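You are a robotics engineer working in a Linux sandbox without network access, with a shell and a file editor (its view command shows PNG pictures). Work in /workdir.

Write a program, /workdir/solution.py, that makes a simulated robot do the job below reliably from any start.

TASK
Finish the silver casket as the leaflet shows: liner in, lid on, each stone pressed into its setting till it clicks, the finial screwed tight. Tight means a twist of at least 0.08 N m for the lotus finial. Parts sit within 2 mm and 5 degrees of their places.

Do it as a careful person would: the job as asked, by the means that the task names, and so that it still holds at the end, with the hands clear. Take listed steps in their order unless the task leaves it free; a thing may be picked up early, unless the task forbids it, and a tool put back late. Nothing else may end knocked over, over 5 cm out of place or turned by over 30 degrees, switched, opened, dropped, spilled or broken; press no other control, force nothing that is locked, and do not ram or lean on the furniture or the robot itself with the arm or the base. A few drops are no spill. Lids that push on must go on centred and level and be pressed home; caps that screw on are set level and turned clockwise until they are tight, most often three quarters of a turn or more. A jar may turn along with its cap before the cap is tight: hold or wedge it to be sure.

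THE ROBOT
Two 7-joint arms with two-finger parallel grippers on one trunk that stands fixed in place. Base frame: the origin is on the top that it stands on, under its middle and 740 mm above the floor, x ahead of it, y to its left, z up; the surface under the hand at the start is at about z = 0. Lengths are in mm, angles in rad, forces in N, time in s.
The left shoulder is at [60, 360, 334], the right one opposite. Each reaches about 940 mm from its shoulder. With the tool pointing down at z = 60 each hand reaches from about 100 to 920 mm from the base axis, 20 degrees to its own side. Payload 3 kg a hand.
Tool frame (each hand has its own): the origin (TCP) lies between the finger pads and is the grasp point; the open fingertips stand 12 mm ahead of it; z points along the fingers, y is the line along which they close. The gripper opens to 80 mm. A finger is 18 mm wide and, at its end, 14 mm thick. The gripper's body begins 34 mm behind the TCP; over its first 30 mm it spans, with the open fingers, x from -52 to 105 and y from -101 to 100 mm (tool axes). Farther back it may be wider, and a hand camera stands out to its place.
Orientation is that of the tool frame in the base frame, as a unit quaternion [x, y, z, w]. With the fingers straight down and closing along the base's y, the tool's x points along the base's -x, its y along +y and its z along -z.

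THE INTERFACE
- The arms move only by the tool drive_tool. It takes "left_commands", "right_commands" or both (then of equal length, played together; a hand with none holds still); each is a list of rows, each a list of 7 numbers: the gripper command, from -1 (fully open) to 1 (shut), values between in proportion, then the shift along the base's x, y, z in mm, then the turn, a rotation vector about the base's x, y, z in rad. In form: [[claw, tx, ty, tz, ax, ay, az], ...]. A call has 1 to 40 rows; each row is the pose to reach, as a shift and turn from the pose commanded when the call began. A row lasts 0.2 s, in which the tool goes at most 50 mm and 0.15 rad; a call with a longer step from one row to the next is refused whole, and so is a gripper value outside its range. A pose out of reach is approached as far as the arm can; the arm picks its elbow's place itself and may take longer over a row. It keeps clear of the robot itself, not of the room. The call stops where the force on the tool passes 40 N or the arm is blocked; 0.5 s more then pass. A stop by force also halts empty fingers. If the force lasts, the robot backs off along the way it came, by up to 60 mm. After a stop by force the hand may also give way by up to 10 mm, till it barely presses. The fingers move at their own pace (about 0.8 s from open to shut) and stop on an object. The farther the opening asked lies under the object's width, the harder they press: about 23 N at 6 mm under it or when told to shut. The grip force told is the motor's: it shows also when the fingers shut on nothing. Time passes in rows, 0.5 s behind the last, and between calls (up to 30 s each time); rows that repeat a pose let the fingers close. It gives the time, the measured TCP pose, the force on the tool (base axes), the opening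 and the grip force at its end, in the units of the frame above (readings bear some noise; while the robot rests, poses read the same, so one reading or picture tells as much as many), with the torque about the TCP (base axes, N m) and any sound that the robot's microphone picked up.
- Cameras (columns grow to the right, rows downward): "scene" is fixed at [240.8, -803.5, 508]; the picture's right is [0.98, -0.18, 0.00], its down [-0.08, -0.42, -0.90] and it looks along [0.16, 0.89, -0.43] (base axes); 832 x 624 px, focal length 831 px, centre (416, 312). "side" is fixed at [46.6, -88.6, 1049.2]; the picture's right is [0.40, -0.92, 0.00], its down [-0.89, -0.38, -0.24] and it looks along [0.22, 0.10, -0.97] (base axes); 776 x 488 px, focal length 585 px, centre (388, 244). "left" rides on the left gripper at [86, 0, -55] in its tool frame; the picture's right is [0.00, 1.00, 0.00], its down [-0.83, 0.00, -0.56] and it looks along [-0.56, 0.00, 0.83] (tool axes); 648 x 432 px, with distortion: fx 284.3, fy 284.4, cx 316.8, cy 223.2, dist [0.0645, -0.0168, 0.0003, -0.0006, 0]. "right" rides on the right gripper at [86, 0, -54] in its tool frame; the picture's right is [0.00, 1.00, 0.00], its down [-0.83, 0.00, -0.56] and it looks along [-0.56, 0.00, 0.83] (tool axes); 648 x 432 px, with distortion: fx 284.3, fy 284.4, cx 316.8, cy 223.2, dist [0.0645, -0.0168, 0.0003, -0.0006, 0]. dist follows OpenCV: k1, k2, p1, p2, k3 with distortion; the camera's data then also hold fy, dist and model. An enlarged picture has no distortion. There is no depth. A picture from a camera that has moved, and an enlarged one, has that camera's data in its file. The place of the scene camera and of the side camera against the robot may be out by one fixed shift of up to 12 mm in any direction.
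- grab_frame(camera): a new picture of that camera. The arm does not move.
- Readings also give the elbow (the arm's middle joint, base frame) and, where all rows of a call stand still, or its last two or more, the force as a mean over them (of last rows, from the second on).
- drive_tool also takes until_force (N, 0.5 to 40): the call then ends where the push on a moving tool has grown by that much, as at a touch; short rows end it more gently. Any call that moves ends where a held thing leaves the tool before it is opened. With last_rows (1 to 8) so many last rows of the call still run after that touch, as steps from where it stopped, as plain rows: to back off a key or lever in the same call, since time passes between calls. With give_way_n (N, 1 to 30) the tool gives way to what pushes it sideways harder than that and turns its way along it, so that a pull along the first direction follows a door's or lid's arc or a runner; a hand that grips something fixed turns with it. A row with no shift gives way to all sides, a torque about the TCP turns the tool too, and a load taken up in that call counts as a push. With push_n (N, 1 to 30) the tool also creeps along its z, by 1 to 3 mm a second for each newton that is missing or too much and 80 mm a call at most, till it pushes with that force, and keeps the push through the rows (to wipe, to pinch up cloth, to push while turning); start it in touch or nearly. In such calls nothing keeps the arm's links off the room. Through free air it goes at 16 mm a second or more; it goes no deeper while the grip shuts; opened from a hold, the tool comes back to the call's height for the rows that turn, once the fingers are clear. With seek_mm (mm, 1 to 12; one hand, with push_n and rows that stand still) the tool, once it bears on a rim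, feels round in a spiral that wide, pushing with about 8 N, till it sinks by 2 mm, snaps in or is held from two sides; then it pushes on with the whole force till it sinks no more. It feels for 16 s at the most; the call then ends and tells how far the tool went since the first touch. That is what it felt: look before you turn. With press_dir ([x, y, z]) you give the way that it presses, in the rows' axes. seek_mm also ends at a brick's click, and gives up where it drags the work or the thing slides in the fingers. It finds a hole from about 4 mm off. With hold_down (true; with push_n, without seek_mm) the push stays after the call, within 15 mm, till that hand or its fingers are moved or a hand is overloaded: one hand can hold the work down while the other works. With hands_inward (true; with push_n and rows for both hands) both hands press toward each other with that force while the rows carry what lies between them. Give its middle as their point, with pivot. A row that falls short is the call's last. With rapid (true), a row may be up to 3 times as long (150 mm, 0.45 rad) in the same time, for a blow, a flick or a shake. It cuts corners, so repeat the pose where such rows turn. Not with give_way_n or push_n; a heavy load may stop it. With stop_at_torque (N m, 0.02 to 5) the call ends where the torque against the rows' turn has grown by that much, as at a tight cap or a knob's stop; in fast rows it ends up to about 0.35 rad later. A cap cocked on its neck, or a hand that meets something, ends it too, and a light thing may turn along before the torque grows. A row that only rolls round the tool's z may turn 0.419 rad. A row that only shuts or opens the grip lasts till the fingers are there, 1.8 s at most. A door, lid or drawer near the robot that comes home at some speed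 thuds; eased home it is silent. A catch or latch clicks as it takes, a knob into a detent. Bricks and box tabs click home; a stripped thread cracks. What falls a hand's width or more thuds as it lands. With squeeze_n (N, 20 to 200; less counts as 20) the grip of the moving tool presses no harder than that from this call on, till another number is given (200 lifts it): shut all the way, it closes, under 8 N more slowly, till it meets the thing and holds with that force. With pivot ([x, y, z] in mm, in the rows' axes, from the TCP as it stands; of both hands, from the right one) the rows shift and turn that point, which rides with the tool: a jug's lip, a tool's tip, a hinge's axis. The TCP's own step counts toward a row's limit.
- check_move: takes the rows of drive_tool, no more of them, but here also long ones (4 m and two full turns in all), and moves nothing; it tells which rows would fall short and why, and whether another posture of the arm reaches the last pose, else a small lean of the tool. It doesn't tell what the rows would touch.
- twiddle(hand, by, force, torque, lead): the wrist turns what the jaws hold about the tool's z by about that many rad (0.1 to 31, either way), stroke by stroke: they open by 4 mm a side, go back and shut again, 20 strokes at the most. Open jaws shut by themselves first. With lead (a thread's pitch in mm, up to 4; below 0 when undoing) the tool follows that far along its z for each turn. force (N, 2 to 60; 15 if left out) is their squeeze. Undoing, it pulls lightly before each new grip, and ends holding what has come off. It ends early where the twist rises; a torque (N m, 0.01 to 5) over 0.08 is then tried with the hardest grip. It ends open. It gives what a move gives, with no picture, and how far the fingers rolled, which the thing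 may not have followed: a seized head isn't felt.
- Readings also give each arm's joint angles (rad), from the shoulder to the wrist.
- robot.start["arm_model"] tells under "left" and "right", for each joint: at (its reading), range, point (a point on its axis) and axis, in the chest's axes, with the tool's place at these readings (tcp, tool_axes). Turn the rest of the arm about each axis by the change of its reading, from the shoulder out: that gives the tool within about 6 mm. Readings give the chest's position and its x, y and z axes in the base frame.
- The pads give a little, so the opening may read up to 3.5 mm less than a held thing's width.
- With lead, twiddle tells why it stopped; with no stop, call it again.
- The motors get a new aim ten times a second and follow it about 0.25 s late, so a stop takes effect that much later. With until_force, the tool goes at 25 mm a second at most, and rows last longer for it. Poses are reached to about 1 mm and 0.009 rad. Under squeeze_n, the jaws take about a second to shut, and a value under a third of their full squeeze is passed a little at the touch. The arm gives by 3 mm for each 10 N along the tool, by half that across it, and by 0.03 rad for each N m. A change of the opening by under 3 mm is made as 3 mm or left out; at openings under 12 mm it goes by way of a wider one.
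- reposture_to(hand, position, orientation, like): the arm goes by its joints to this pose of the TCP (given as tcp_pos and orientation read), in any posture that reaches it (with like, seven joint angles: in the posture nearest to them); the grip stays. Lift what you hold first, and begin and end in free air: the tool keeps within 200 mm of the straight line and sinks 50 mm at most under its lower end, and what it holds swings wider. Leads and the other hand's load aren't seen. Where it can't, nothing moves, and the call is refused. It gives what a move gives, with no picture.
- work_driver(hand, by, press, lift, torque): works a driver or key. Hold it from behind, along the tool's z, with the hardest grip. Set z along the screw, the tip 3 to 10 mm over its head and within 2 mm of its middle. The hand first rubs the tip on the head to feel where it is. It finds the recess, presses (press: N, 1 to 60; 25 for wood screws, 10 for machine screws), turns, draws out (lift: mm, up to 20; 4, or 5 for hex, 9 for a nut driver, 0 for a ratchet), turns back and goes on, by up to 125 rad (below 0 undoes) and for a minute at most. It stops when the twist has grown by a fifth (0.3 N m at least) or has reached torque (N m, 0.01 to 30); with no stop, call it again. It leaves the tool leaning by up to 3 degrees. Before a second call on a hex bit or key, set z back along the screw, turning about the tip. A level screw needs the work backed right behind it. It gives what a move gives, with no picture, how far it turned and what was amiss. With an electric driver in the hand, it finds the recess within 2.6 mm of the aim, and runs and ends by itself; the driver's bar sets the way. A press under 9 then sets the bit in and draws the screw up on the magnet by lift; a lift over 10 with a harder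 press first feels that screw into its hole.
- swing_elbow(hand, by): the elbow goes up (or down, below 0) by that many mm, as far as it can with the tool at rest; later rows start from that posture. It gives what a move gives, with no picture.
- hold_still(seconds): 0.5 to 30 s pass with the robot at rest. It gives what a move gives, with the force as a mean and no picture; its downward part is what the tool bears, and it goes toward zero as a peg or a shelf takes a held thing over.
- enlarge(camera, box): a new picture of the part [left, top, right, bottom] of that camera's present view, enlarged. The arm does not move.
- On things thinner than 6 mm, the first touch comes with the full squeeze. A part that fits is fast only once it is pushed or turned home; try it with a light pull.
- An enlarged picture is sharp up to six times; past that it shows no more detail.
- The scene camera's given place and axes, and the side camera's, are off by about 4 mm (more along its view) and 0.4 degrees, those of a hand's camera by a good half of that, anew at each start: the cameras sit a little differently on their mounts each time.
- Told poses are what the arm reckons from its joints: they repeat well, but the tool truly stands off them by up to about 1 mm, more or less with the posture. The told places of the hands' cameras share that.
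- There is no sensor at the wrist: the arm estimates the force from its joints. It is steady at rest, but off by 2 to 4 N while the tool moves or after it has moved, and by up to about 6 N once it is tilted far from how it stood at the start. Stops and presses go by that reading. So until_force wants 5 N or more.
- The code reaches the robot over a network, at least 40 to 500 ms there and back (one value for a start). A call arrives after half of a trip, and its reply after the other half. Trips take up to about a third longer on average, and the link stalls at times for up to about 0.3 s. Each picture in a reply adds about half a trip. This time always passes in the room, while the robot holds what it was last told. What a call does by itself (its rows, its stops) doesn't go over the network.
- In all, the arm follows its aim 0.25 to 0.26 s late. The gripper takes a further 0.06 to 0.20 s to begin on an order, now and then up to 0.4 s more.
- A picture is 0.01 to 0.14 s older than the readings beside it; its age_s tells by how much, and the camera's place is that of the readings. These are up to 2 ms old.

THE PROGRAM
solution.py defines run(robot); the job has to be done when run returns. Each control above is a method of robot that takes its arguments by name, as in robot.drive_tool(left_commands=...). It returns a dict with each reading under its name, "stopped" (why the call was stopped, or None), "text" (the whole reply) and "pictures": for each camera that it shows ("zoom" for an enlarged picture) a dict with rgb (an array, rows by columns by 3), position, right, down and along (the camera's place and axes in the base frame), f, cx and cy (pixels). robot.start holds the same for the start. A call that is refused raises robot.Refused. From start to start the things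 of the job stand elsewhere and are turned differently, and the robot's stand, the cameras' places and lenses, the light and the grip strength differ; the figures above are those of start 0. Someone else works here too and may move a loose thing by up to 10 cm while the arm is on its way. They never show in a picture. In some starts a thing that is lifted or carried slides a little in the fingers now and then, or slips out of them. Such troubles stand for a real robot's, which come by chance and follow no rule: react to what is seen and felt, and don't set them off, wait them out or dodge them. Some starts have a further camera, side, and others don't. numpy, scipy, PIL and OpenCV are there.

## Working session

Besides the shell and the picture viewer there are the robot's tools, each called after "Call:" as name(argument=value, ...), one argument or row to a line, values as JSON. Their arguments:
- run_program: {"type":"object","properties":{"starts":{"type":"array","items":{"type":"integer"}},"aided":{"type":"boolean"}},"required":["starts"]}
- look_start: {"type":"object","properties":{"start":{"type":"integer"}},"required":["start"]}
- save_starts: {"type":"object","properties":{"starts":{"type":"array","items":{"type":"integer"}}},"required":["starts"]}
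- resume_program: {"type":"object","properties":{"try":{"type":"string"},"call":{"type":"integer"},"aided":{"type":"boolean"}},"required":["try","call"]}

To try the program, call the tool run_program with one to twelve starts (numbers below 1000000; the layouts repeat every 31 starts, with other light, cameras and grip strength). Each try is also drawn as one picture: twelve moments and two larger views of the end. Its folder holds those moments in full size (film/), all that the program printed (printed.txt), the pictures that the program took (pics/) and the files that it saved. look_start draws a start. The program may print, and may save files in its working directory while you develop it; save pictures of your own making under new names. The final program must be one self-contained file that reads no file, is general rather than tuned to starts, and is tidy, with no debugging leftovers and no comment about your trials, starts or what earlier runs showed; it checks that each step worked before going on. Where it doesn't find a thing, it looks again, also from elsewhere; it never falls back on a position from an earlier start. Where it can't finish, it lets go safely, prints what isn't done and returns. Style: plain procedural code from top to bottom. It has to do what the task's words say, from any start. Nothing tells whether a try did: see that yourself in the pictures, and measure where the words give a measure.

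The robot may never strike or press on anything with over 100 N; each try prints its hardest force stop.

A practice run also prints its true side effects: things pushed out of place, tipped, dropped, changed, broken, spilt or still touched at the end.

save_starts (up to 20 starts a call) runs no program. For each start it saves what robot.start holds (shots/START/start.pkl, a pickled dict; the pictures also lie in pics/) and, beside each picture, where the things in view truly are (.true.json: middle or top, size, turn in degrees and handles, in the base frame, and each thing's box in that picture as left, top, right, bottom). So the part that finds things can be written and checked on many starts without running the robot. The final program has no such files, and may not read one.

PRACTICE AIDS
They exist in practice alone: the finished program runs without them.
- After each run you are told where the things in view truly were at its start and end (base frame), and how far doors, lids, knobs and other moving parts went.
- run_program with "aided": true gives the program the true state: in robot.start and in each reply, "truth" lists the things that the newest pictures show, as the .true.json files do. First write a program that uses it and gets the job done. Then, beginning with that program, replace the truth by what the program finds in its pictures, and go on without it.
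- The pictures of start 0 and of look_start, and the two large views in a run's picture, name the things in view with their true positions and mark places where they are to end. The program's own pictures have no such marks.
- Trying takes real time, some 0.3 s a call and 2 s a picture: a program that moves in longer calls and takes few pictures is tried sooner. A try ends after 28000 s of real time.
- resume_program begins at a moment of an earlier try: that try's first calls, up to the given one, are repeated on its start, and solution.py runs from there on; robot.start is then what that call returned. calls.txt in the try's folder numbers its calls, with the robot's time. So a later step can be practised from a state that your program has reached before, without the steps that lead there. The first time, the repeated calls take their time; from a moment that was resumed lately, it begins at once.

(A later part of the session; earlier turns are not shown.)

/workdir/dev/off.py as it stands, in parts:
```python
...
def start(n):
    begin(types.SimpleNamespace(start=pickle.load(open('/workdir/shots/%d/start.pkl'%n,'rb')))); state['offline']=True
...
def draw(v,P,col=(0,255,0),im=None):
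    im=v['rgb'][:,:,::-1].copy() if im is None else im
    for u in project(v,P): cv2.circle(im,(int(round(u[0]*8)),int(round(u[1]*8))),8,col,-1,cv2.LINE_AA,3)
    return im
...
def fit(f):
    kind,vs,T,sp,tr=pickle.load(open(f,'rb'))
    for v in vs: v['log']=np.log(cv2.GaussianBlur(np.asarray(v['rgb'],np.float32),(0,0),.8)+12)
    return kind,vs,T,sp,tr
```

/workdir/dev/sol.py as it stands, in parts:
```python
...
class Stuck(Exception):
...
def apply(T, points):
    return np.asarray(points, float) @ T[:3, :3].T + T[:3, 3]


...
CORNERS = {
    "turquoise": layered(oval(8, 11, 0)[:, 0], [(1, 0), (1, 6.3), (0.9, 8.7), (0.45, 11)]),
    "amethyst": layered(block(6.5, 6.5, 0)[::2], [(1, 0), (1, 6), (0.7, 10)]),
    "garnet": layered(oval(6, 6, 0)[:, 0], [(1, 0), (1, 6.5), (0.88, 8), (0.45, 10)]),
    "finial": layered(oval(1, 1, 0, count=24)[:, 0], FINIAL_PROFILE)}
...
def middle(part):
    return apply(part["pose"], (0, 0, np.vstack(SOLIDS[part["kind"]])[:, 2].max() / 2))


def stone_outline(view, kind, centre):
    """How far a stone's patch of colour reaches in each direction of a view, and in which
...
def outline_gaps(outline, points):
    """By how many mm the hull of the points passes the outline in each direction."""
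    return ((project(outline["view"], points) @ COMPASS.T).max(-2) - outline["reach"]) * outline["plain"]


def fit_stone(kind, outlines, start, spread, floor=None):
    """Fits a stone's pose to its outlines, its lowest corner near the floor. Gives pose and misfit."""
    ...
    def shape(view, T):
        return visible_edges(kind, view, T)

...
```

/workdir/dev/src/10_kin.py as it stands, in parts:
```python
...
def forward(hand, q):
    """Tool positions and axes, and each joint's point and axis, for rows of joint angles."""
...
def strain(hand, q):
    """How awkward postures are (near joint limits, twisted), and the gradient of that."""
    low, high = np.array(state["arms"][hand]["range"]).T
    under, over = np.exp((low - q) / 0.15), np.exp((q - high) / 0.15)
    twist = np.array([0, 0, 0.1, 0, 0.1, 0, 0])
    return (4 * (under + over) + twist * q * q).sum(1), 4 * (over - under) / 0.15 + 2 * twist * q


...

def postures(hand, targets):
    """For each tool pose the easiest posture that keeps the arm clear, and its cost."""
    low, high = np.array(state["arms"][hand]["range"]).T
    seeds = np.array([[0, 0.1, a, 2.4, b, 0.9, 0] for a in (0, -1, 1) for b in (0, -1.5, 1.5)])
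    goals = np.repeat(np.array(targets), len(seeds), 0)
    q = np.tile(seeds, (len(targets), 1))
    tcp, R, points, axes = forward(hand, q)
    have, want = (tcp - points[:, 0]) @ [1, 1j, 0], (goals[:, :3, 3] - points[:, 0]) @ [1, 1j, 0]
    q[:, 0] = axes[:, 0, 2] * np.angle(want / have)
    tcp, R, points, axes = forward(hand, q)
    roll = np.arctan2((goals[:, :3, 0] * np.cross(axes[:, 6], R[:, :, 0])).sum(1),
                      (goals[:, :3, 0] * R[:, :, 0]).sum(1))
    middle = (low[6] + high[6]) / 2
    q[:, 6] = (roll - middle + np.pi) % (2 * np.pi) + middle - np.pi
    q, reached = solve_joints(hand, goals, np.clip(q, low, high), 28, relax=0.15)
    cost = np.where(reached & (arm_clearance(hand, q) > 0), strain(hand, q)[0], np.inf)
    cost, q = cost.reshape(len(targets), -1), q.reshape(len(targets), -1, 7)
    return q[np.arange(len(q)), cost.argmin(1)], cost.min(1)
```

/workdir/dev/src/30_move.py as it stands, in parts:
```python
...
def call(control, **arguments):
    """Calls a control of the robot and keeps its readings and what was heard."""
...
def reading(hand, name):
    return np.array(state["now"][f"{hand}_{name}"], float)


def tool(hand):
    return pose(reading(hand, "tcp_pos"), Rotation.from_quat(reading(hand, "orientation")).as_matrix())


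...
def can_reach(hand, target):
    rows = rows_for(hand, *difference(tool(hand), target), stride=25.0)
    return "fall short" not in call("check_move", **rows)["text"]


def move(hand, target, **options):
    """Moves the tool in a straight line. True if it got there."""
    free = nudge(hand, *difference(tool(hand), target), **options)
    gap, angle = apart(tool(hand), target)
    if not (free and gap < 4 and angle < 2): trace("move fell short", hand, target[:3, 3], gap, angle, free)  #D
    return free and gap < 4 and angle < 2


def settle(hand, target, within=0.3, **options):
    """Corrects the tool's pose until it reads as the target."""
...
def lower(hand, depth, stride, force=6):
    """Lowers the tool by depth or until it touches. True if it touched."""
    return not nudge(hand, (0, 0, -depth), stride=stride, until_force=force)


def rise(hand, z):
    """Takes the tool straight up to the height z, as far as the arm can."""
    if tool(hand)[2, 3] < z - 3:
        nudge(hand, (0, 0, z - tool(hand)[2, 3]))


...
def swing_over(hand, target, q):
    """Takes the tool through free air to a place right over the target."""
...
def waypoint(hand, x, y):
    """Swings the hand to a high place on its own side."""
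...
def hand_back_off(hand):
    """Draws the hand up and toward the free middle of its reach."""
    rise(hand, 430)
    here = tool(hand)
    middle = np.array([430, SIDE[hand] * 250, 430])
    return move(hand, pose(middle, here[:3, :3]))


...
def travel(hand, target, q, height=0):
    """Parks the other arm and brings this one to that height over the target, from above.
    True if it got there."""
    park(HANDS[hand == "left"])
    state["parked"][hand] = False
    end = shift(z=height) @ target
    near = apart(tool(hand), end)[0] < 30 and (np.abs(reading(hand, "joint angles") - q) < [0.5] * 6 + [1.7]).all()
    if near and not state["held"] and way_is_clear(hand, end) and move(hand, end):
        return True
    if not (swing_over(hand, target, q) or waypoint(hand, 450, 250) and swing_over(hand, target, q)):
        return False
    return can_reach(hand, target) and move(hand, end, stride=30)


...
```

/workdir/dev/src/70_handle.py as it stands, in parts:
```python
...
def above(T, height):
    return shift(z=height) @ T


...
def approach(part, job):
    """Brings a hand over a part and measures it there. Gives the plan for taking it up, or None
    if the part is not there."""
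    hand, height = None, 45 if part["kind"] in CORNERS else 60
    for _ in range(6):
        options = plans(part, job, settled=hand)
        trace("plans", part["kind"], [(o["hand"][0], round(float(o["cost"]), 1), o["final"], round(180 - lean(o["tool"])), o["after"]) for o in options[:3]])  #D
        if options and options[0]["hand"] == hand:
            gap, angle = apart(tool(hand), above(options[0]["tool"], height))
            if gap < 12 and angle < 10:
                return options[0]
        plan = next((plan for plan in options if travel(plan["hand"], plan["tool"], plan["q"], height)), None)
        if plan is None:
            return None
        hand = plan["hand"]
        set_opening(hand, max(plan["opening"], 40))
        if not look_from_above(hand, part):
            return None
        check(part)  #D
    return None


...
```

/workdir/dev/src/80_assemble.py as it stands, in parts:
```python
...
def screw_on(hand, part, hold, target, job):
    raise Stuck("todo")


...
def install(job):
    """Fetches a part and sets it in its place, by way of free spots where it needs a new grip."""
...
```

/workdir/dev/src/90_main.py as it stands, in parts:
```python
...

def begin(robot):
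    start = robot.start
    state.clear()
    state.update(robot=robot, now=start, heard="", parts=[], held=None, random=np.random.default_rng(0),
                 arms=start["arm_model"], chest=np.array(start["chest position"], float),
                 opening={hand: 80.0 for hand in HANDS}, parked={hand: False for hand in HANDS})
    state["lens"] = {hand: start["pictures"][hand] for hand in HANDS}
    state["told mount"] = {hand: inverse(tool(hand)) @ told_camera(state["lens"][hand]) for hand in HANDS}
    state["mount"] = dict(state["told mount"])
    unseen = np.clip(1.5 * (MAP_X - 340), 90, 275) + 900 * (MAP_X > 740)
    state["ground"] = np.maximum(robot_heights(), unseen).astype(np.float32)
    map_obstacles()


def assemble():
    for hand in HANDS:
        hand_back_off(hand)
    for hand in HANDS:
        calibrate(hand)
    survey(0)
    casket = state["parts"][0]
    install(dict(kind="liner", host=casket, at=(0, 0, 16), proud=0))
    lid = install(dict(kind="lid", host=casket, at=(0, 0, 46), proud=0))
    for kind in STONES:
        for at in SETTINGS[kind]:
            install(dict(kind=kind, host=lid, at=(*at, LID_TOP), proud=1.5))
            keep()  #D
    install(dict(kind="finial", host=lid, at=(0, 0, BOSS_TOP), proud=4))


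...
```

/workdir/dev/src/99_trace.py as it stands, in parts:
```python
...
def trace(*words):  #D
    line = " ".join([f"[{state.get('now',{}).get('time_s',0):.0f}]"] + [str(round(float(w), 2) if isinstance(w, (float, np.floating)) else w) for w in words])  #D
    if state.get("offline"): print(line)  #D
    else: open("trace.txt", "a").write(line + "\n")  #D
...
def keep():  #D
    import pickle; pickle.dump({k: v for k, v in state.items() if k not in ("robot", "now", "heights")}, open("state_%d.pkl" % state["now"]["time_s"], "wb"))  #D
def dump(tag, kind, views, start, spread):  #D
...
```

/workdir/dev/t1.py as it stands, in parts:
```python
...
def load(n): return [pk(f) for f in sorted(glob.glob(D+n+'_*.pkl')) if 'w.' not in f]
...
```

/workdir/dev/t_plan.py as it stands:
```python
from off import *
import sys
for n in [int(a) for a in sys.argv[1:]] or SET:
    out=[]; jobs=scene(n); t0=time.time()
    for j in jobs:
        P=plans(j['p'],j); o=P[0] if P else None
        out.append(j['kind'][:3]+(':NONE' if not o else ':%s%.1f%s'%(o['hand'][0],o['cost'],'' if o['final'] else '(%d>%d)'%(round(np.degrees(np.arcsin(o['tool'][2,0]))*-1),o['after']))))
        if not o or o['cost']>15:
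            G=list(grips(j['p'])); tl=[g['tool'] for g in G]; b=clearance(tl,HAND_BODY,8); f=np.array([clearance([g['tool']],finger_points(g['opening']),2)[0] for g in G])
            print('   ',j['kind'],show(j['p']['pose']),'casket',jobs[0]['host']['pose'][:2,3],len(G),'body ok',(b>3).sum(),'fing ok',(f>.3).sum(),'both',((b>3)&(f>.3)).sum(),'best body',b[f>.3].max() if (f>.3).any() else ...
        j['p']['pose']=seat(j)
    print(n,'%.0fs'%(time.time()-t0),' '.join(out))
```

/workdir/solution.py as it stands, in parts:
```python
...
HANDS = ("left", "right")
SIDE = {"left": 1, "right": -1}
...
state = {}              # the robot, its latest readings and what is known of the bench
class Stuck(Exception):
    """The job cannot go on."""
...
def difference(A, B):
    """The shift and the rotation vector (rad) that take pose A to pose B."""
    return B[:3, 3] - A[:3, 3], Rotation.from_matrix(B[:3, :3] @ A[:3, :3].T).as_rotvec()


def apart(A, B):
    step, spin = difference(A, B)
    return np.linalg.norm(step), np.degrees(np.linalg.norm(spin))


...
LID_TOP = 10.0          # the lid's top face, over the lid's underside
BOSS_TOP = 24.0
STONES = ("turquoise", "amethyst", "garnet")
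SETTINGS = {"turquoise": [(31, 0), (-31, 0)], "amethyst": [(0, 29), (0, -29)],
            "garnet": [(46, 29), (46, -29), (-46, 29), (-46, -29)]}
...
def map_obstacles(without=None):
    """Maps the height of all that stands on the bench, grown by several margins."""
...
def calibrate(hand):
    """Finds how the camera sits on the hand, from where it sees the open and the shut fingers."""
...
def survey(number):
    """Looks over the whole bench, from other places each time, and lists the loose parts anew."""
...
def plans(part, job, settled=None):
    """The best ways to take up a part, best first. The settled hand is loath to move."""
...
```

```bash
cd /workdir/dev && python3 - <<'E'
import re
def sub(f,a,b):
    s=open('src/'+f).read(); assert s.count(a)==1,(f,a,s.count(a)); open('src/'+f,'w').write(s.replace(a,b))
sub('10_kin.py','''def postures(hand, targets):''','''def trespass(hand, q):
    """A cost for postures that come near the other arm's shoulder, or near one that was refused."""
    tcp, _, points, _ = forward(hand, q)
    ends = np.stack([tcp, points[:, 6], points[:, 4]], 1)[..., :2] * [1, SIDE[hand]]
    gap = np.linalg.norm(ends - (60, -360), axis=2).min(1)
    cost = np.where((gap < 200) | (ends[..., 1].min(1) < -335), np.inf, np.maximum(270 - gap, 0) / 20)
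    for refused in state["refused"][hand]:
        cost += 8 * (np.abs(q - refused) < [0.25] * 6 + [0.6]).all(1)
    return cost


def postures(hand, targets):''')
sub('10_kin.py','strain(hand, q)[0], np.inf)','strain(hand, q)[0] + trespass(hand, q), np.inf)')
sub('30_move.py','''    if not (swing_over(hand, target, q) or waypoint(hand, 450, 250) and swing_over(hand, target, q)):
        return False
    return can_reach(hand, target) and move(hand, end, stride=30)
''','''    if swing_over(hand, target, q) or waypoint(hand, 450, 250) and swing_over(hand, target, q):
        if can_reach(hand, target) and move(hand, end, stride=30):
            return True
    trace("travel failed", hand, target[:3, 3], q)  #D
    state["refused"][hand].append(q)
    return False
''')
sub('90_main.py','parked={hand: False for hand in HANDS})','parked={hand: False for hand in HANDS},\n                 refused={hand: [] for hand in HANDS})')
sub('70_handle.py','''    for _ in range(6):
        options = plans(part, job, settled=hand)''','''    for _ in range(12):
        options = plans(part, job, settled=hand)''')
sub('70_handle.py','''        if options and options[0]["hand"] == hand:
            gap, angle = apart(tool(hand), above(options[0]["tool"], height))
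            if gap < 12 and angle < 10:
                return options[0]
        plan = next((plan for plan in options if travel(plan["hand"], plan["tool"], plan["q"], height)), None)
        if plan is None:
            return None
        hand = plan["hand"]
''','''        if not options:
            return None
        plan = options[0]
        if plan["hand"] == hand:
            gap, angle = apart(tool(hand), above(plan["tool"], height))
            if gap < 12 and angle < 10:
                return plan
        hand = plan["hand"] if travel(plan["hand"], plan["tool"], plan["q"], height) else None
        if hand is None:
            continue
''')
sub('80_assemble.py','''    raise Stuck("todo")
''','''    settle(hand, above(target, 11), within=0.25)
    lower(hand, 12, stride=1, force=6)
    trace("finial down", difference(target, tool(hand))[0], reading(hand, "ft_force"))  #D
    keep()  #D
    raise Stuck("todo")
''')
sub('90_main.py','''def assemble():
    for hand in HANDS:
        hand_back_off(hand)
    for hand in HANDS:
        calibrate(hand)
    survey(0)
    casket = state["parts"][0]
    install(dict(kind="liner", host=casket, at=(0, 0, 16), proud=0))
    lid = install(dict(kind="lid", host=casket, at=(0, 0, 46), proud=0))
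    for kind in STONES:
        for at in SETTINGS[kind]:
            install(dict(kind=kind, host=lid, at=(*at, LID_TOP), proud=1.5))
            keep()  #D
    install(dict(kind="finial", host=lid, at=(0, 0, BOSS_TOP), proud=4))
''','''def prepare():
    for hand in HANDS:
        hand_back_off(hand)
    for hand in HANDS:
        calibrate(hand)
    survey(0)


def assemble():
    while state["steps"]:
        keep()  #D
        kind, host, at, proud = state["steps"][0]
        host = next(part for part in state["parts"] if part["kind"] == host)
        install(dict(kind=kind, host=host, at=at, proud=proud))
        state["steps"].pop(0)
''')
sub('90_main.py','''        assemble()
    except''','''        prepare()
        assemble()
    except''')
sub('90_main.py','''def begin(robot):''','''# Each step: the part, what it goes on, its place there, and how far it stands proud at first.
STEPS = ([("liner", "casket", (0, 0, 16), 0), ("lid", "casket", (0, 0, 46), 0)]
         + [(kind, "lid", (*at, LID_TOP), 1.5) for kind in STONES for at in SETTINGS[kind]]
         + [("finial", "lid", (0, 0, BOSS_TOP), 4)])


def begin(robot):''')
sub('90_main.py','parts=[], held=None,','parts=[], held=None, steps=list(STEPS),')
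sub('99_trace.py','open("state_%d.pkl" % state["now"]["time_s"], "wb"))','open("state_%02d_%.2f.pkl" % (11 - len(state["steps"]), state["now"]["time_s"]), "wb"))')
E
cat > resume.sh <<'E'
#!/bin/bash
# resume.sh RUN STEP [extra] -> builds solution.py that resumes at the kept state of that step; prints call number
f=$(ls /workdir/runs/$1/state_$(printf %02d $2)_*.pkl | sort -t_ -k4 -n | ${PICK:-head -1}); t=$(basename $f .pkl | cut -d_ -f3)
cat > /tmp/res.py <<F

def run(robot):
    import pickle
    state.clear(); state.update(pickle.load(open("$f", "rb")), robot=robot, now=robot.start)
    if "left_tcp_pos" not in robot.start: call("hold_still", seconds=0.5)
    map_obstacles()
    try:
        resumed()
    except Stuck as reason:
        print("Not done:", reason)
    for hand in HANDS: rise(hand, 250)
def resumed(): assemble()
F
[ -n "$3" ] && cat $3 >> /tmp/res.py
/workdir/dev/build.sh dev /tmp/res.py
echo "time $t"; grep -n "" /workdir/runs/$1/calls.txt | python3 -c "
import sys,re
t=$t; L=[l for l in sys.stdin]
for l in L:
    m=re.search(r'(\d+\.\d+) s',l)
    if m and abs(float(m.group(1))-t)<.6: print(l[:110].rstrip())"
E
chmod +x resume.sh; head -5 ../runs/015_start1/calls.txt | cut -c1-200; ./build.sh; python3 t_plan.py 28 1 3 19 30
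```

```text
1 1.3 s drive_tool
2 2.3 s drive_tool
3 3.3 s drive_tool
4 4.4 s drive_tool
5 5.2 s drive_tool
28 4s lin:l1.6 lid:l6.1(0>0) tur:r6.7(0>-27) tur:l6.7(0>0) ame:l7.5(-47>47) ame:l5.0(0>0) gar:l5.6(0>0) gar:l2.5 gar:r5.3(0>0) gar:l6.8(-10>10) fin:r12.3(0>0)
1 3s lin:r5.2(-20>20) lid:l2.5 tur:r0.7 tur:l3.2 ame:l5.0(-10>10) ame:r3.9 gar:r1.6 gar:r1.1 gar:r3.5 gar:r5.9(-10>10) fin:l12.4(0>0)
3 4s lin:r1.9 lid:l2.5 tur:r4.7(-10>10) tur:r2.0 ame:r3.0 ame:r0.5 gar:r3.0 gar:r2.2 gar:l6.3 gar:r0.6 fin:l6.6(-40>-33)
19 4s lin:l2.6 lid:l5.6 tur:r0.5 tur:r2.9 ame:r0.5 ame:r0.5 gar:r1.2 gar:r6.3(-10>10) gar:r1.0 gar:l0.7 fin:l12.3(0>0)
    turquoise [92. 14.  1. 86.  0.] casket [216.  10.] 288 body ok 0 fing ok 66 both 0 best body -12.9045011767181
    turquoise [ 160. -287.    1.  123.    0.] casket [216.  10.] 288 body ok 14 fing ok 283 both 14 best body 20.806960501016995
30 4s lin:r1.7 lid:l4.4 tur:NONE tur:NONE ame:l1.3 ame:l0.8 gar:r2.5 gar:r1.4 gar:l1.7 gar:r5.2 fin:r14.3(0>0)
```

Call:
run_program(
  starts=[1],
  aided=true,
)

```text
start 1: the program ran to its end; ended at 956 s after 739 calls; force stops 1, the hardest at 40 N; side effects: none; picture: runs/017_start1/film.png
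truly, at the start (base frame, mm): velvet liner middle [119.0, 74.0, 14.0], turned -109.0 degrees; casket lid middle [261.0, 318.0, 16.0], turned 21.0 degrees; oval turquoise middle [225.0, 191.0, 6.0], turned 123.0 degrees; oval turquoise middle [403.0, -29.0, 6.0], turned 19.0 degrees; square amethyst middle [360.0, -12.0, 5.0], turned -127.0 degrees; square amethyst middle [202.0, -249.0, 5.0], turned 152.0 degrees; round garnet middle [171.0, -158.0, 5.0], turned -102.0 degrees; round garnet middle [100.0, -200.0, 5.0], turned -137.0 degrees; round garnet middle [145.0, -34.0, 5.0], turned -135.0 degrees; round garnet middle [275.0, 160.0, 5.0], turned -81.0 degrees; lotus finial middle [122.0, -83.0, 11.0], turned -52.0 degrees; leaflet middle [587.0, 121.0, 133.0], turned -86.0 degrees; teal-stone link middle [353.0, -342.0, 25.0], turned -90.0 degrees; silver casket middle [263.0, 60.0, 32.0], turned -90.0 degrees; sorting board middle [283.0, -125.0, 4.0], turned -90.0 degrees; teal-stone link middle [293.0, -342.0, 25.0], turned -90.0 degrees
truly, at the end (base frame, mm): velvet liner middle [264.0, 60.0, 30.0], turned 90.0 degrees; casket lid middle [314.0, 226.0, 16.0], turned -164.0 degrees; oval turquoise middle [325.0, 266.0, 18.0], turned 155.0 degrees; oval turquoise middle [264.0, 95.0, 26.0], turned 89.0 degrees; square amethyst middle [360.0, -12.0, 5.0], turned -127.0 degrees; square amethyst middle [202.0, -249.0, 5.0], turned 152.0 degrees; round garnet middle [171.0, -158.0, 5.0], turned -102.0 degrees; round garnet middle [100.0, -200.0, 5.0], turned -137.0 degrees; round garnet middle [145.0, -34.0, 5.0], turned -135.0 degrees; round garnet middle [262.0, 149.0, 5.0], turned -63.0 degrees; lotus finial middle [122.0, -83.0, 11.0], turned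 -52.0 degrees; silver casket middle [263.0, 59.0, 32.0], turned -90.0 degrees; leaflet middle [587.0, 121.0, 133.0], turned -86.0 degrees; hand file middle [309.0, 584.0, 8.0], turned 8.0 degrees; file tray middle [130.0, 690.0, 7.0], turned -90.0 degrees; sorting board middle [283.0, -125.0, 4.0], turned -90.0 degrees
Not done: the turquoise would not go in its place
```

```bash
cd /workdir && grep -v "swing refused" runs/017_start1/trace.txt | cut -c1-180 | sed -n '18,110p' | grep -v "  press"
```

```text
[179] plans liner [('l', 3.4, True, 0, 0), ('r', 4.2, True, 0, 0), ('r', 4.3, True, 0, 0)]
[180] travel failed left [106. 158.  22.] [ 0.18  0.34  0.68  2.96 -1.96  0.23 -0.67]
[180] plans liner [('r', 4.2, True, 0, 0), ('r', 4.3, True, 0, 0), ('l', 4.5, True, 0, 0)]
[195] shape liner [104.81 158.94  -0.26  71.52   0.2 ] [0.66]
[195]    truth err liner [-0.14  0.94 -0.26] yaw 0.52 tilt 0
[195] plans liner [('r', 3.6, True, 0, 0), ('r', 4.7, True, 0, 0), ('l', 7.2, True, 0, 0)]
[203] gripped liner width 5.9 off [0.21 0.16 0.36]
[212] shape liner [263.04  60.21 120.73 -90.39   0.45] [0.58]
[212] in hand liner moved (tool axes) [ 0.57 -0.    0.79] [-0.1   0.2  -0.16] 0.58 True
[212] shape casket [263.03  59.99  -0.61  90.03   0.13] [0.84]
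[212]    truth err casket [-0.03 -0.02 -6.61] yaw 0.03 tilt 0
[229] box down liner [ 0.16  0.65 -0.63] [ 1.3 -0.7  0.2]
[232] plans lid [('l', 3.2, True, 0, 0), ('l', 3.2, True, 0, 0), ('r', 3.4, True, 0, 0)]
[241] travel failed left [260. 318.  26.] [ 0.4   0.28  0.09  2.83  2.4  -0.04  1.5 ]
[241] plans lid [('l', 2.7, True, 0, 0), ('l', 2.8, True, 0, 0), ('l', 2.8, True, 0, 0)]
[242] travel failed left [260. 318.  26.] [ 0.74  0.26 -0.14  2.91  2.12  0.04  1.37]
[242] plans lid [('l', 2.8, True, 0, 0), ('l', 2.8, True, 0, 0), ('l', 2.8, True, 0, 0)]
[243] travel failed left [260. 318.  26.] [ 0.78  0.26 -0.18  2.91  2.1   0.05 -0.97]
[243] plans lid [('l', 2.8, True, 0, 0), ('l', 2.8, True, 0, 0), ('l', 2.8, True, 0, 0)]
[244] travel failed left [260. 318.  26.] [-0.06  0.28 -0.05  2.85 -2.3  -0.02 -3.04]
[244] plans lid [('l', 2.8, True, 0, 0), ('l', 2.8, True, 0, 0), ('l', 2.8, True, 0, 0)]
[246] travel failed left [260. 318.  26.] [-0.42  0.26  0.22  2.92 -2.08  0.06 -0.75]
[246] plans lid [('l', 2.8, True, 0, 0), ('l', 2.8, True, 0, 0), ('l', 2.9, True, 0, 0)]
[247] travel failed left [260. 318.  26.] [-0.42  0.26  0.22  2.92 -2.08  0.06 -1.53]
[247] plans lid [('l', 3.1, True, 0, 0), ('l', 3.1, True, 0, 0), ('l', 3.1, True, 0, 0)]
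[248] travel failed left [260. 318.  26.] [-0.38  0.26  0.18  2.91 -2.1   0.05  0.59]
[248] plans lid [('l', 3.1, True, 0, 0), ('l', 3.1, True, 0, 0), ('l', 3.1, True, 0, 0)]
[249] travel failed left [260. 318.  26.] [ 0.79  0.26 -0.19  2.91  2.1   0.06 -1.74]
[249] plans lid [('l', 3.1, True, 0, 0), ('l', 3.1, True, 0, 0), ('l', 3.1, True, 0, 0)]
[250] travel failed left [260. 318.  26.] [ 0.8   0.26 -0.19  2.92  2.09  0.06 -0.17]
[250] plans lid [('l', 3.1, True, 0, 0), ('l', 3.1, True, 0, 0), ('l', 3.1, True, 0, 0)]
[251] travel failed left [260. 318.  26.] [ 0.81  0.26 -0.2   2.92  2.09  0.06 -2.52]
[251] plans lid [('l', 3.1, True, 0, 0), ('l', 3.1, True, 0, 0), ('l', 3.2, True, 0, 0)]
[252] travel failed left [260. 318.  26.] [ 0.84  0.26 -0.22  2.92  2.08  0.07  0.64]
[252] plans lid [('l', 3.1, True, 0, 0), ('l', 3.2, True, 0, 0), ('l', 3.2, True, 0, 0)]
[253] travel failed left [260. 318.  26.] [-0.41  0.26  0.21  2.92 -2.08  0.06 -2.83]
[304] survey [('cas', 0.66, 263, 60), ('lin', 2.0, 263, 60), ('boa', 0.81, 284, -124), ('lid', 0.51, 260, 318), ('tur', 0.62, 406, -28), ('tur', 0.59, 228, 194), ('gar', 0.56, 146,
[304] plans lid [('l', 3.3, True, 0, 0), ('l', 3.5, True, 0, 0), ('l', 3.5, True, 0, 0)]
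[317] travel failed left [260. 318.  26.] [-0.51  0.26  0.29  2.93 -2.05  0.08  1.3 ]
[317] plans lid [('l', 3.5, True, 0, 0), ('l', 3.6, True, 0, 0), ('l', 3.7, True, 0, 0)]
[318] travel failed left [260. 318.  26.] [-0.7   0.27  0.45  2.95 -2.    0.13 -2.97]
[318] plans lid [('l', 3.6, True, 0, 0), ('l', 3.7, True, 0, 0), ('l', 3.7, True, 0, 0)]
[319] travel failed left [260. 318.  26.] [ 1.06  0.27 -0.41  2.94  2.01  0.12 -3.18]
[319] plans lid [('l', 3.7, True, 0, 0), ('l', 3.7, True, 0, 0), ('l', 3.7, True, 0, 0)]
[320] travel failed left [260. 318.  26.] [-0.84  0.29  0.57  2.96 -1.97  0.17 -0.15]
[320] plans lid [('l', 3.7, True, 0, 0), ('l', 3.7, True, 0, 0), ('l', 3.7, True, 0, 0)]
[322] travel failed left [260. 318.  26.] [ 1.25  0.29 -0.57  2.96  1.97  0.17  0.03]
[322] plans lid [('l', 3.7, True, 0, 0), ('l', 3.8, True, 0, 0), ('l', 3.9, True, 0, 0)]
[323] travel failed left [260. 318.  26.] [ 1.07  0.27 -0.42  2.94  2.01  0.12  1.8 ]
[323] plans lid [('l', 3.8, True, 0, 0), ('l', 3.9, True, 0, 0), ('r', 4.1, True, 0, 0)]
[324] travel failed left [260. 318.  26.] [ 1.32  0.3  -0.63  2.97  1.96  0.19 -2.82]
[324] plans lid [('l', 3.9, True, 0, 0), ('r', 4.1, True, 0, 0), ('r', 4.1, True, 0, 0)]
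[325] travel failed left [260. 318.  26.] [-0.76  0.28  0.51  2.95 -1.98  0.15  1.72]
[325] plans lid [('r', 4.1, True, 0, 0), ('r', 4.1, True, 0, 0), ('r', 4.1, True, 0, 0)]
[332] travel failed right [260. 318.  26.] [ 1.28  0.91 -0.    1.5  -0.    0.74 -1.33]
[332] plans lid [('r', 3.4, True, 0, 0), ('r', 3.4, True, 0, 0), ('r', 3.4, True, 0, 0)]
[334] travel failed right [260. 318.  26.] [ 1.28  0.91 -0.    1.5   0.    0.74  0.76]
[334] plans lid [('r', 3.4, True, 0, 0), ('r', 3.4, True, 0, 0), ('r', 3.4, True, 0, 0)]
[336] travel failed right [260. 318.  26.] [ 1.28  0.91  0.    1.5  -0.    0.74 -2.12]
[336] plans lid [('r', 3.4, True, 0, 0), ('r', 3.4, True, 0, 0), ('r', 3.4, True, 0, 0)]
[345] shape lid [261.08 319.54  -0.75  20.58   0.25] [0.75]
[345]    truth err lid [ 0.1   1.48 -0.75] yaw -0.42 tilt 0
[395] survey [('cas', 0.66, 263, 60), ('lin', 2.0, 263, 60), ('boa', 0.81, 284, -124), ('lid', 0.52, 260, 318), ('tur', 0.62, 406, -28), ('tur', 0.59, 228, 194), ('ame', 0.55, 360,
[395] plans lid [('r', 4.1, True, 0, 0), ('r', 4.1, True, 0, 0), ('r', 4.1, True, 0, 0)]
[420] shape lid [260.84 319.31  -0.8   20.6    0.26] [0.76]
[420]    truth err lid [-0.12  1.25 -0.8 ] yaw -0.4 tilt 0
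[420] plans lid [('r', 3.4, True, 0, 0), ('r', 4.4, True, 0, 0), ('r', 4.4, True, 0, 0)]
[430] gripped lid width 15.4 off [-0.18  0.06  0.3 ]
[441] !! reposture_to thud stopped (right hand): the held thing left the tool; the commanded pose is now the measured one
[441] posture differs [ 0.57 -0.26  0.02  2.36  0.01  1.08  0.24] [1.12 0.08 0.   2.51 0.01 0.55 0.69]
[444] plans lid [('r', 3.4, True, 0, 0), ('r', 3.4, True, 0, 0), ('r', 3.4, True, 0, 0)]
[456] shape lid [260.91 317.39  -0.17  18.32   1.89] [0.17, 0.15, 0.19, 0.15]
[508] survey [('cas', 0.66, 263, 60), ('lin', 2.0, 263, 60), ('boa', 0.81, 284, -124), ('lid', 0.51, 454, -152), ('tur', 0.63, 406, -28), ('tur', 0.6, 228, 194), ('gar', 0.56, 146,
[508] plans lid [('l', 0.8, True, 0, 0), ('l', 0.8, True, 0, 0), ('l', 0.8, True, 0, 0)]
[530] shape lid [ 452.95 -152.95   -1.92   82.17    0.26] [0.71]
[530]    truth err lid [-0.12  1.03 -1.93] yaw 0.17 tilt 0
[530] plans lid [('l', 0.8, True, 0, 0), ('l', 1.8, True, 0, 0), ('l', 1.8, True, 0, 0)]
[542] gripped lid width 15.4 off [ 0.13 -0.63  0.83]
[552] shape lid [263.2   58.61 115.49 -90.36   0.37] [0.72]
[552] in hand lid moved (tool axes) [-0.09 -0.   -0.56] [ 0.04  0.09 -0.45] 0.72 True
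[552] shape casket [264.15  58.06   0.41  90.28   0.48] [0.76]
[552]    truth err casket [ 1.03 -1.76 -5.59] yaw 0.28 tilt 0
[562] box down lid [0.08 0.12 2.23] [0.7 0.2 0.4]
[566] shape lid [263.22  56.75 116.9  -90.33   0.72] [0.7]
[566] in hand lid moved (tool axes) [-0.26 -0.06 -0.53] [ 0.02  0.68 -0.52] 0.7 True
[566] shape casket [263.74  57.76   0.4   90.12   0.07] [0.78]
[566]    truth err casket [ 0.71 -1.25 -5.6 ] yaw 0.12 tilt 0
[575] box down lid [0.33 0.8  1.6 ] [1.8 1.5 0.6]
[577] plans turquoise [('l', 1.1, True, 0, 0), ('r', 1.1, True, 0, 0), ('l', 2.1, True, 0, 0)]
[587] stone turquoise [ 402.66  -30.08   -1.45 -161.41    0.02] floor 0 [(0, 0.11), (1, 0.11), (139, 0.41), (178, 0.28)]
[587]    truth err turquoise [-0.34 -1.08 -1.95] yaw -0.41 tilt 0
[587] plans turquoise [('l', 2.1, True, 0, 0), ('l', 2.1, True, 0, 0), ('r', 3.1, True, 0, 0)]
[592] stone turquoise [ 403.28  -29.98   -0.71 -160.97    0.02] floor 0 [(0, 0.11), (2, 0.12), (118, 0.35), (179, 0.25)]
```

View /workdir/runs/017_start1/film.png

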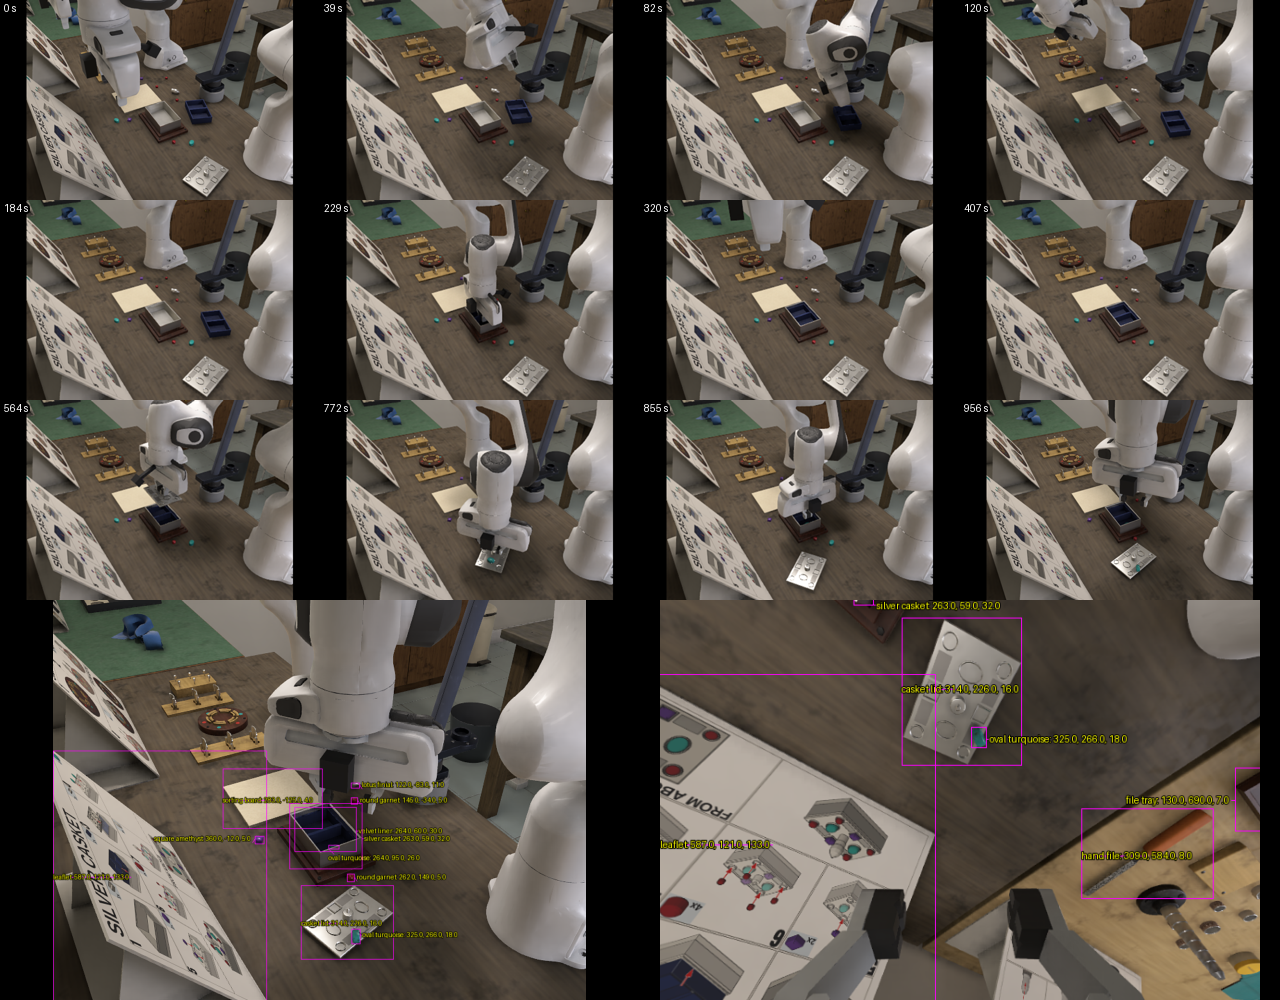

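```bash
cd /workdir && grep -v "swing refused" runs/017_start1/trace.txt | cut -c1-170 | sed -n '1,17p' | tail -14; echo ...;  grep -v "swing refused" runs/017_start1/trace.txt | cut -c1-170 | sed -n '111,175p' | grep -v "plans\|survey"; grep "swing refused" runs/017_start1/trace.txt | cut -c1-200 | awk 'NR%12==1' | head
```

```text
[55] plans liner [('l', 5.9, False, 20, 20), ('r', 5.9, False, 20, 20), ('l', 5.9, False, 30, 30)]
[84] shape liner [114.26  78.08  -6.27  73.     1.38] [0.46, 0.5, 0.52, 0.43]
[84]    truth err liner [  9.57 -80.05  -6.28] yaw 2.0 tilt 0
[84] plans liner [('l', 6.0, False, 20, 20), ('l', 6.8, False, 30, 30), ('r', 7.9, False, 20, 20)]
[90] missed True
[91] plans liner [('r', 5.9, False, 20, 20), ('l', 5.9, False, 20, 20), ('l', 5.9, False, 30, 30)]
[108] shape liner [112.18  93.68 -15.86  72.65  15.76] [0.28, 0.26, 0.25, 0.32]
[160] survey [('cas', 0.66, 264, 60), ('lin', 0.69, 106, 158), ('boa', 0.81, 284, -124), ('lid', 0.51, 260, 318), ('tur', 0.6, 406, -28), ('tur', 0.59, 228, 194), ('gar',
[160] plans liner [('l', 2.5, True, 0, 0), ('l', 2.8, True, 0, 0), ('r', 4.2, True, 0, 0)]
[177] travel failed left [106. 158.  22.] [ 1.17  0.31 -0.08  2.8  -2.47 -0.04 -3.04]
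[177] plans liner [('l', 2.8, True, 0, 0), ('l', 2.8, True, 0, 0), ('r', 4.2, True, 0, 0)]
[178] travel failed left [106. 158.  22.] [ 2.    0.28 -0.24  2.9   2.09  0.08 -0.64]
[178] plans liner [('l', 2.8, True, 0, 0), ('r', 4.2, True, 0, 0), ('r', 4.3, True, 0, 0)]
[179] travel failed left [106. 158.  22.] [ 0.65  0.29  0.28  2.91 -2.07  0.09 -0.46]
...
[592]    truth err turquoise [ 0.28 -0.98 -1.21] yaw 0.03 tilt 0
[601] gripped turquoise width 20.8 off [ 0.22 -0.22 -0.29]
[610] in hand turquoise moved (tool axes) [-0.34  0.32  0.05] [ 0.01 -0.17 -1.04] 0.37 False
[622] put down [ 412.29 -114.      0.09  -19.9     0.63] tilt 0
[628] stone turquoise [ 412.84 -113.94   -0.96  160.65    0.04] floor 0 [(0, 0.13), (3, 0.13), (117, 0.36), (178, 0.27)]
[628]    truth err turquoise [-0.17  1.06 -1.46] yaw 0.65 tilt 0
[635] gripped turquoise width 20.8 off [ 0.26 -0.26 -0.14]
[646] in hand turquoise moved (tool axes) [-0.   -0.16  0.18] [-0.27 -0.1   0.66] 0.26 True
[646] shape lid [261.72  58.91  44.13  89.81   0.16] [0.62]
[646]    truth err lid [-1.24 -0.11 -1.87] yaw -0.19 tilt 0
[656] stone down turquoise [ 0.5  -0.02  2.3 ] [-0.6  1.7  4. ]
[668]   press [-0.25 -0.09  2.93] [0.  1.4 4.5] 
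[670]   press [-0.25  0.01  2.83] [-0.3  2.5  9. ] 
[671]   press [0.25 0.01 2.53] [-0.8 -0.4 10.9] 
[673]   press [-0.25 -0.19  2.43] [ 0.3 -0.2 11.5] 
[675] !! drive_tool snap 
[675]   press [-0.05  0.71  1.83] [-1.5  1.3 13.3] snap
[694] stone turquoise [263.44  91.37  55.9   85.88   0.04] floor 56 [(0, 0.3), (14, 0.29), (129, 0.4), (175, 0.35)]
[694]    truth err turquoise [ 0.44  1.37 -0.6 ] yaw -3.12 tilt 0
[701] !! drive_tool None stopped in row 3 (right hand): the force on the tool passed its limit at 40 N (the readings are from
[702] gripped turquoise width 20.5 off [ 0.06 -0.47  0.71]
[713] in hand turquoise moved (tool axes) [-0.    0.48  0.08] [ 0.05 -0.28 -1.61] 0.46 False
[723] put down [ 326.39  229.84   10.2  -140.27    0.07] tilt 0
[734] stone turquoise [328.75 231.4    9.5   43.39   0.07] floor 8 [(0, 0.31), (13, 0.27), (136, 0.34), (166, 0.3)]
[734]    truth err turquoise [ 0.75  1.39 -1.  ] yaw 0.39 tilt 0
[746] gripped turquoise width 20.5 off [0.35 0.31 1.31]
[753] in hand turquoise moved (tool axes) [-0.8   0.47 -0.01] [-0.22  0.17 -1.24] 0.4 False
[764] put down [ 326.13  230.27   11.9  -140.01    0.1 ] tilt 0
[776] stone turquoise [ 327.74  231.49   11.52 -138.33    0.05] floor 12 [(0, 0.29), (5, 0.27), (106, 0.43), (175, 0.35)]
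[776]    truth err turquoise [ 0.73  0.49 -0.98] yaw 1.67 tilt 5
[787] gripped turquoise width 20.5 off [-0.64  0.31 -0.52]
[801] put down [326.27 231.03  11.53  40.18   0.2 ] tilt 0
[812] stone turquoise [328.16 232.62   9.59  40.44   0.08] floor 8 [(0, 0.32), (13, 0.27), (94, 0.36), (166, 0.3)]
[812]    truth err turquoise [ 1.16  0.62 -0.91] yaw 1.44 tilt 0
[823] !! drive_tool pop 
[823] gripped turquoise width 20.5 off [-0.66  0.98  1.22]
[831] in hand turquoise moved (tool axes) [0.6  0.06 0.26] [-0.03  0.18 -2.1 ] 0.28 True
[831] shape lid [263.78  64.78  40.28  90.07   1.53] [0.41, 0.36, 0.35, 0.41]
[831]    truth err lid [ -86.64 -185.32   40.28] yaw -39.93 tilt 0
[841] stone down turquoise [-0.02  0.43  1.35] [ 0.5 -0.4  0.4]
[850]   press [-0.28 -0.32  2.12] [ 0.5 -0.3  0.4] 
[852]   press [-0.18 -0.12  0.82] [ 0.9 -0.5  0.7] 
[853]   press [-0.18 -0.02  0.12] [1.5 0.1 0.5] 
[855]   press [-0.38 -0.12 -0.98] [1.4 0.  0. ] 
[857]   press [ 0.62 -0.42 -1.98] [ 0.9 -0.2 -0.2] 
[859]   press [ 0.82 -0.52 -2.98] [ 0.9 -0.2 -0.3] 
[860]   press [ 0.52 -0.52 -4.18] [ 1.2 -0.6 -0.6] 
[862]   press [ 0.72 -0.82 -5.08] [ 1.2 -0.6 -0.6] 
[864]   press [ 0.72 -0.52 -5.88] [ 1.  -0.8 -0.6] 
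[866]   press [ 0.72 -0.62 -6.98] [ 1.  -0.7 -0.9] 
[868]   press [ 0.72 -0.62 -8.08] [ 1.1 -1.2 -0.3] 
[869]   press [ 0.82 -0.52 -9.18] [ 1.1 -0.5 -0.4] 
[871]   press [ 1.22 -0.62 -9.68] [ 0.8 -0.7 -1.2] 
[873]   press [  0.92  -0.62 -10.68] [ 1.3 -0.6 -1.4] 
[332] swing refused right [260. 318. 150.] [ 1.28  0.69 -0.    1.54 -0.    0.92 -1.33] it found no way there; nothing moved
[334] swing refused right [260. 318. 150.] [ 1.28  0.69  0.    1.54 -0.    0.91 -2.12] it found no way there; nothing moved
[445] swing refused right [260.88 319.24 150.  ] [ 1.08  0.71  0.26  1.53 -0.21  0.93 -0.96] it found no way there; nothing moved
```

```bash
cd /workdir/dev && python3 - <<'E'
from off import *
start(1)
ims=[]
for f in sorted(glob.glob('../runs/017_start1/fit_*held*'))[:4]:
    kind,vs,T,sp,tr=fit(f); v=vs[0]
    o=stone_outline(v,kind,middle(dict(kind=kind,pose=T)))
    T2,m=fit_stone(kind,[o],T,[.8,.8,.3,1,1,4])
    print(f[-30:],m,np.round(outline_gaps(o,apply(T2,CORNERS[kind])),1)[::2])
    im=draw(v,apply(T2,CORNERS[kind])); im[v['free']==0]//=2; ims.append(im)
f=sorted(glob.glob('../runs/017_start1/fit_0646*lid*'))[0]; kind,vs,T,sp,tr=fit(f); ims.append(vs[0]['rgb'][:,:,::-1])
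f=sorted(glob.glob('../runs/017_start1/fit_0694*'))[0]; kind,vs,T,sp,tr=fit(f); ims.append(vs[0]['rgb'][:,:,::-1])
cv2.imwrite('../v/m.png',np.vstack([np.hstack([cv2.resize(i,(480,int(480*i.shape[0]/i.shape[1])))[:400] if False else cv2.resize(i,(480,400)) for i in ims[k:k+3]]) for k in (0,3)]))
E
grep "teal-stone" ../list.txt -B30 | awk '/== start/{s=$3} /teal-stone/{gsub(/[\[\],]/,""); if(!(s in d)){d[s]=1; printf "%s:%d ", s, $4+402}}'; awk '/== start/{s=$3} /teal-stone/{gsub(/[\[\],]/,""); if(!(s in d)){d[s]=1; printf "%s:%d ", s, $4+402}}' ../list.txt
```

```text
it_0610_016_held_turquoise.pkl 0.37143276164210076 [ 0.   0.   0.   0.   0.   1.6  2.1  0.   0.   0.  -0.   0.   0.   0.5  0.3  0.2  0.  -0.   0.   0.1  0.2  0.5  0.   0. ]
it_0646_018_held_turquoise.pkl 0.26127869242451923 [ 0.  -0.  -0.   0.   0.3  0.5  0.5  0.4  0.   0.   0.   0.   0.   0.   0.   0.5  0.3  0.1  0.2  0.1  0.2  0.4  0.   0. ]
it_0713_021_held_turquoise.pkl 0.45613460392841165 [ 0.   0.   0.   0.   0.   2.5  3.2  0.   0.   0.   0.   0.   0.   0.3  0.2  0.  -0.1 -0.2  0.1  0.2  0.8  0.   0.   0. ]
it_0753_023_held_turquoise.pkl 0.40254053413175955 [ 0.   0.   0.   0.   0.   1.9  1.6  1.6  0.   0.  -0.  -0.   0.   0.2  0.3  0.2  0.1 -0.1  0.2  0.2  0.3  0.6  0.   0. ]
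0:10 1:60 2:60 3:110 4:60 5:10 7:110 8:60 9:60 12:260 13:10 14:60 15:10 16:60 17:60 18:110 19:110 20:10 21:60 22:160 23:60 26:60 27:60 28:460 30:10 0:10 1:60 2:60 3:110 4:60 5:10 7:110 8:60 9:60 12:260 13:10 14:60 15:10 16:60 17:60 18:110 19:110 20:10 21:60 22:160 23:60 26:60 27:60 28:460 30:10 Traceback (most recent call last):
  File "<stdin>", line 11, in <module>
IndexError: list index out of range
```

View /workdir/v/m.png

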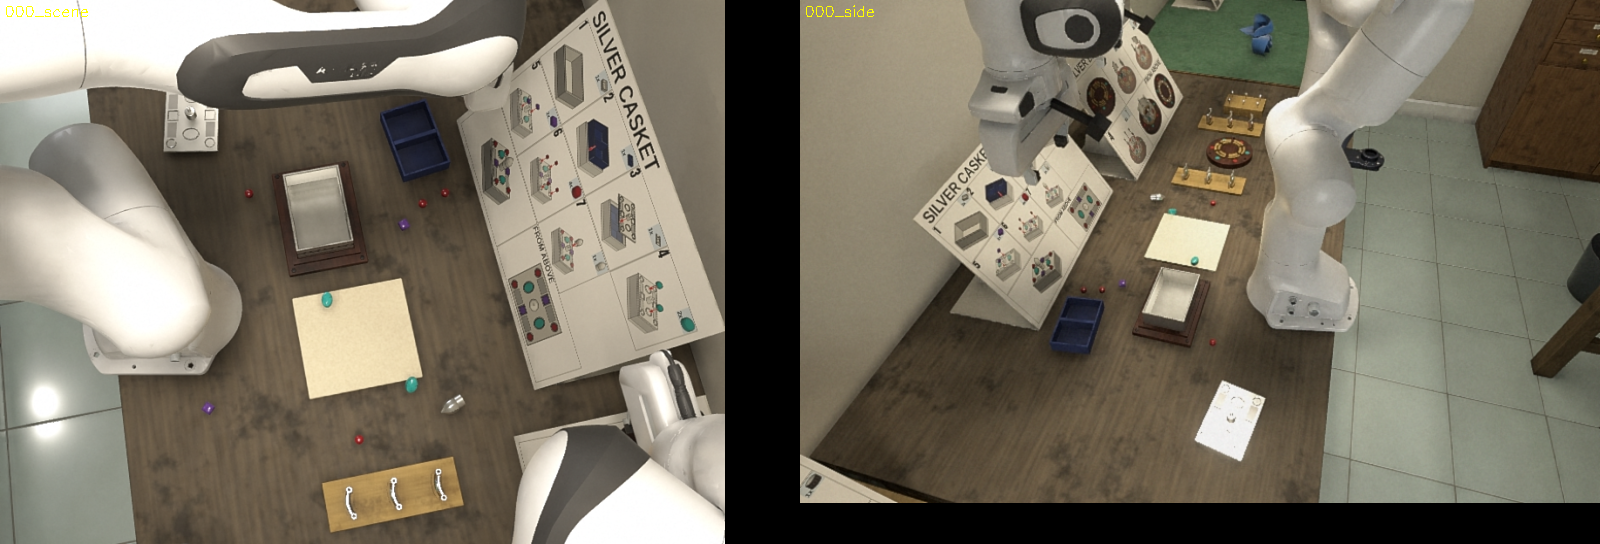

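```bash
cd /workdir/dev && python3 - <<'E'
from off import *
start(1)
ims=[]
for f in sorted(glob.glob('../runs/017_start1/fit_*held*'))[:3]:
    kind,vs,T,sp,tr=fit(f); v=vs[0]
    o=stone_outline(v,kind,middle(dict(kind=kind,pose=T)))
    T2,m=fit_stone(kind,[o],T,[.8,.8,.3,1,1,4])
    im=draw(v,apply(T2,CORNERS[kind])); im[v['free']==0]//=2; ims.append(im)
cv2.imwrite('../v/m.png',np.hstack([cv2.resize(i,(480,400)) for i in ims]))
E
```

```text
(no output)
```

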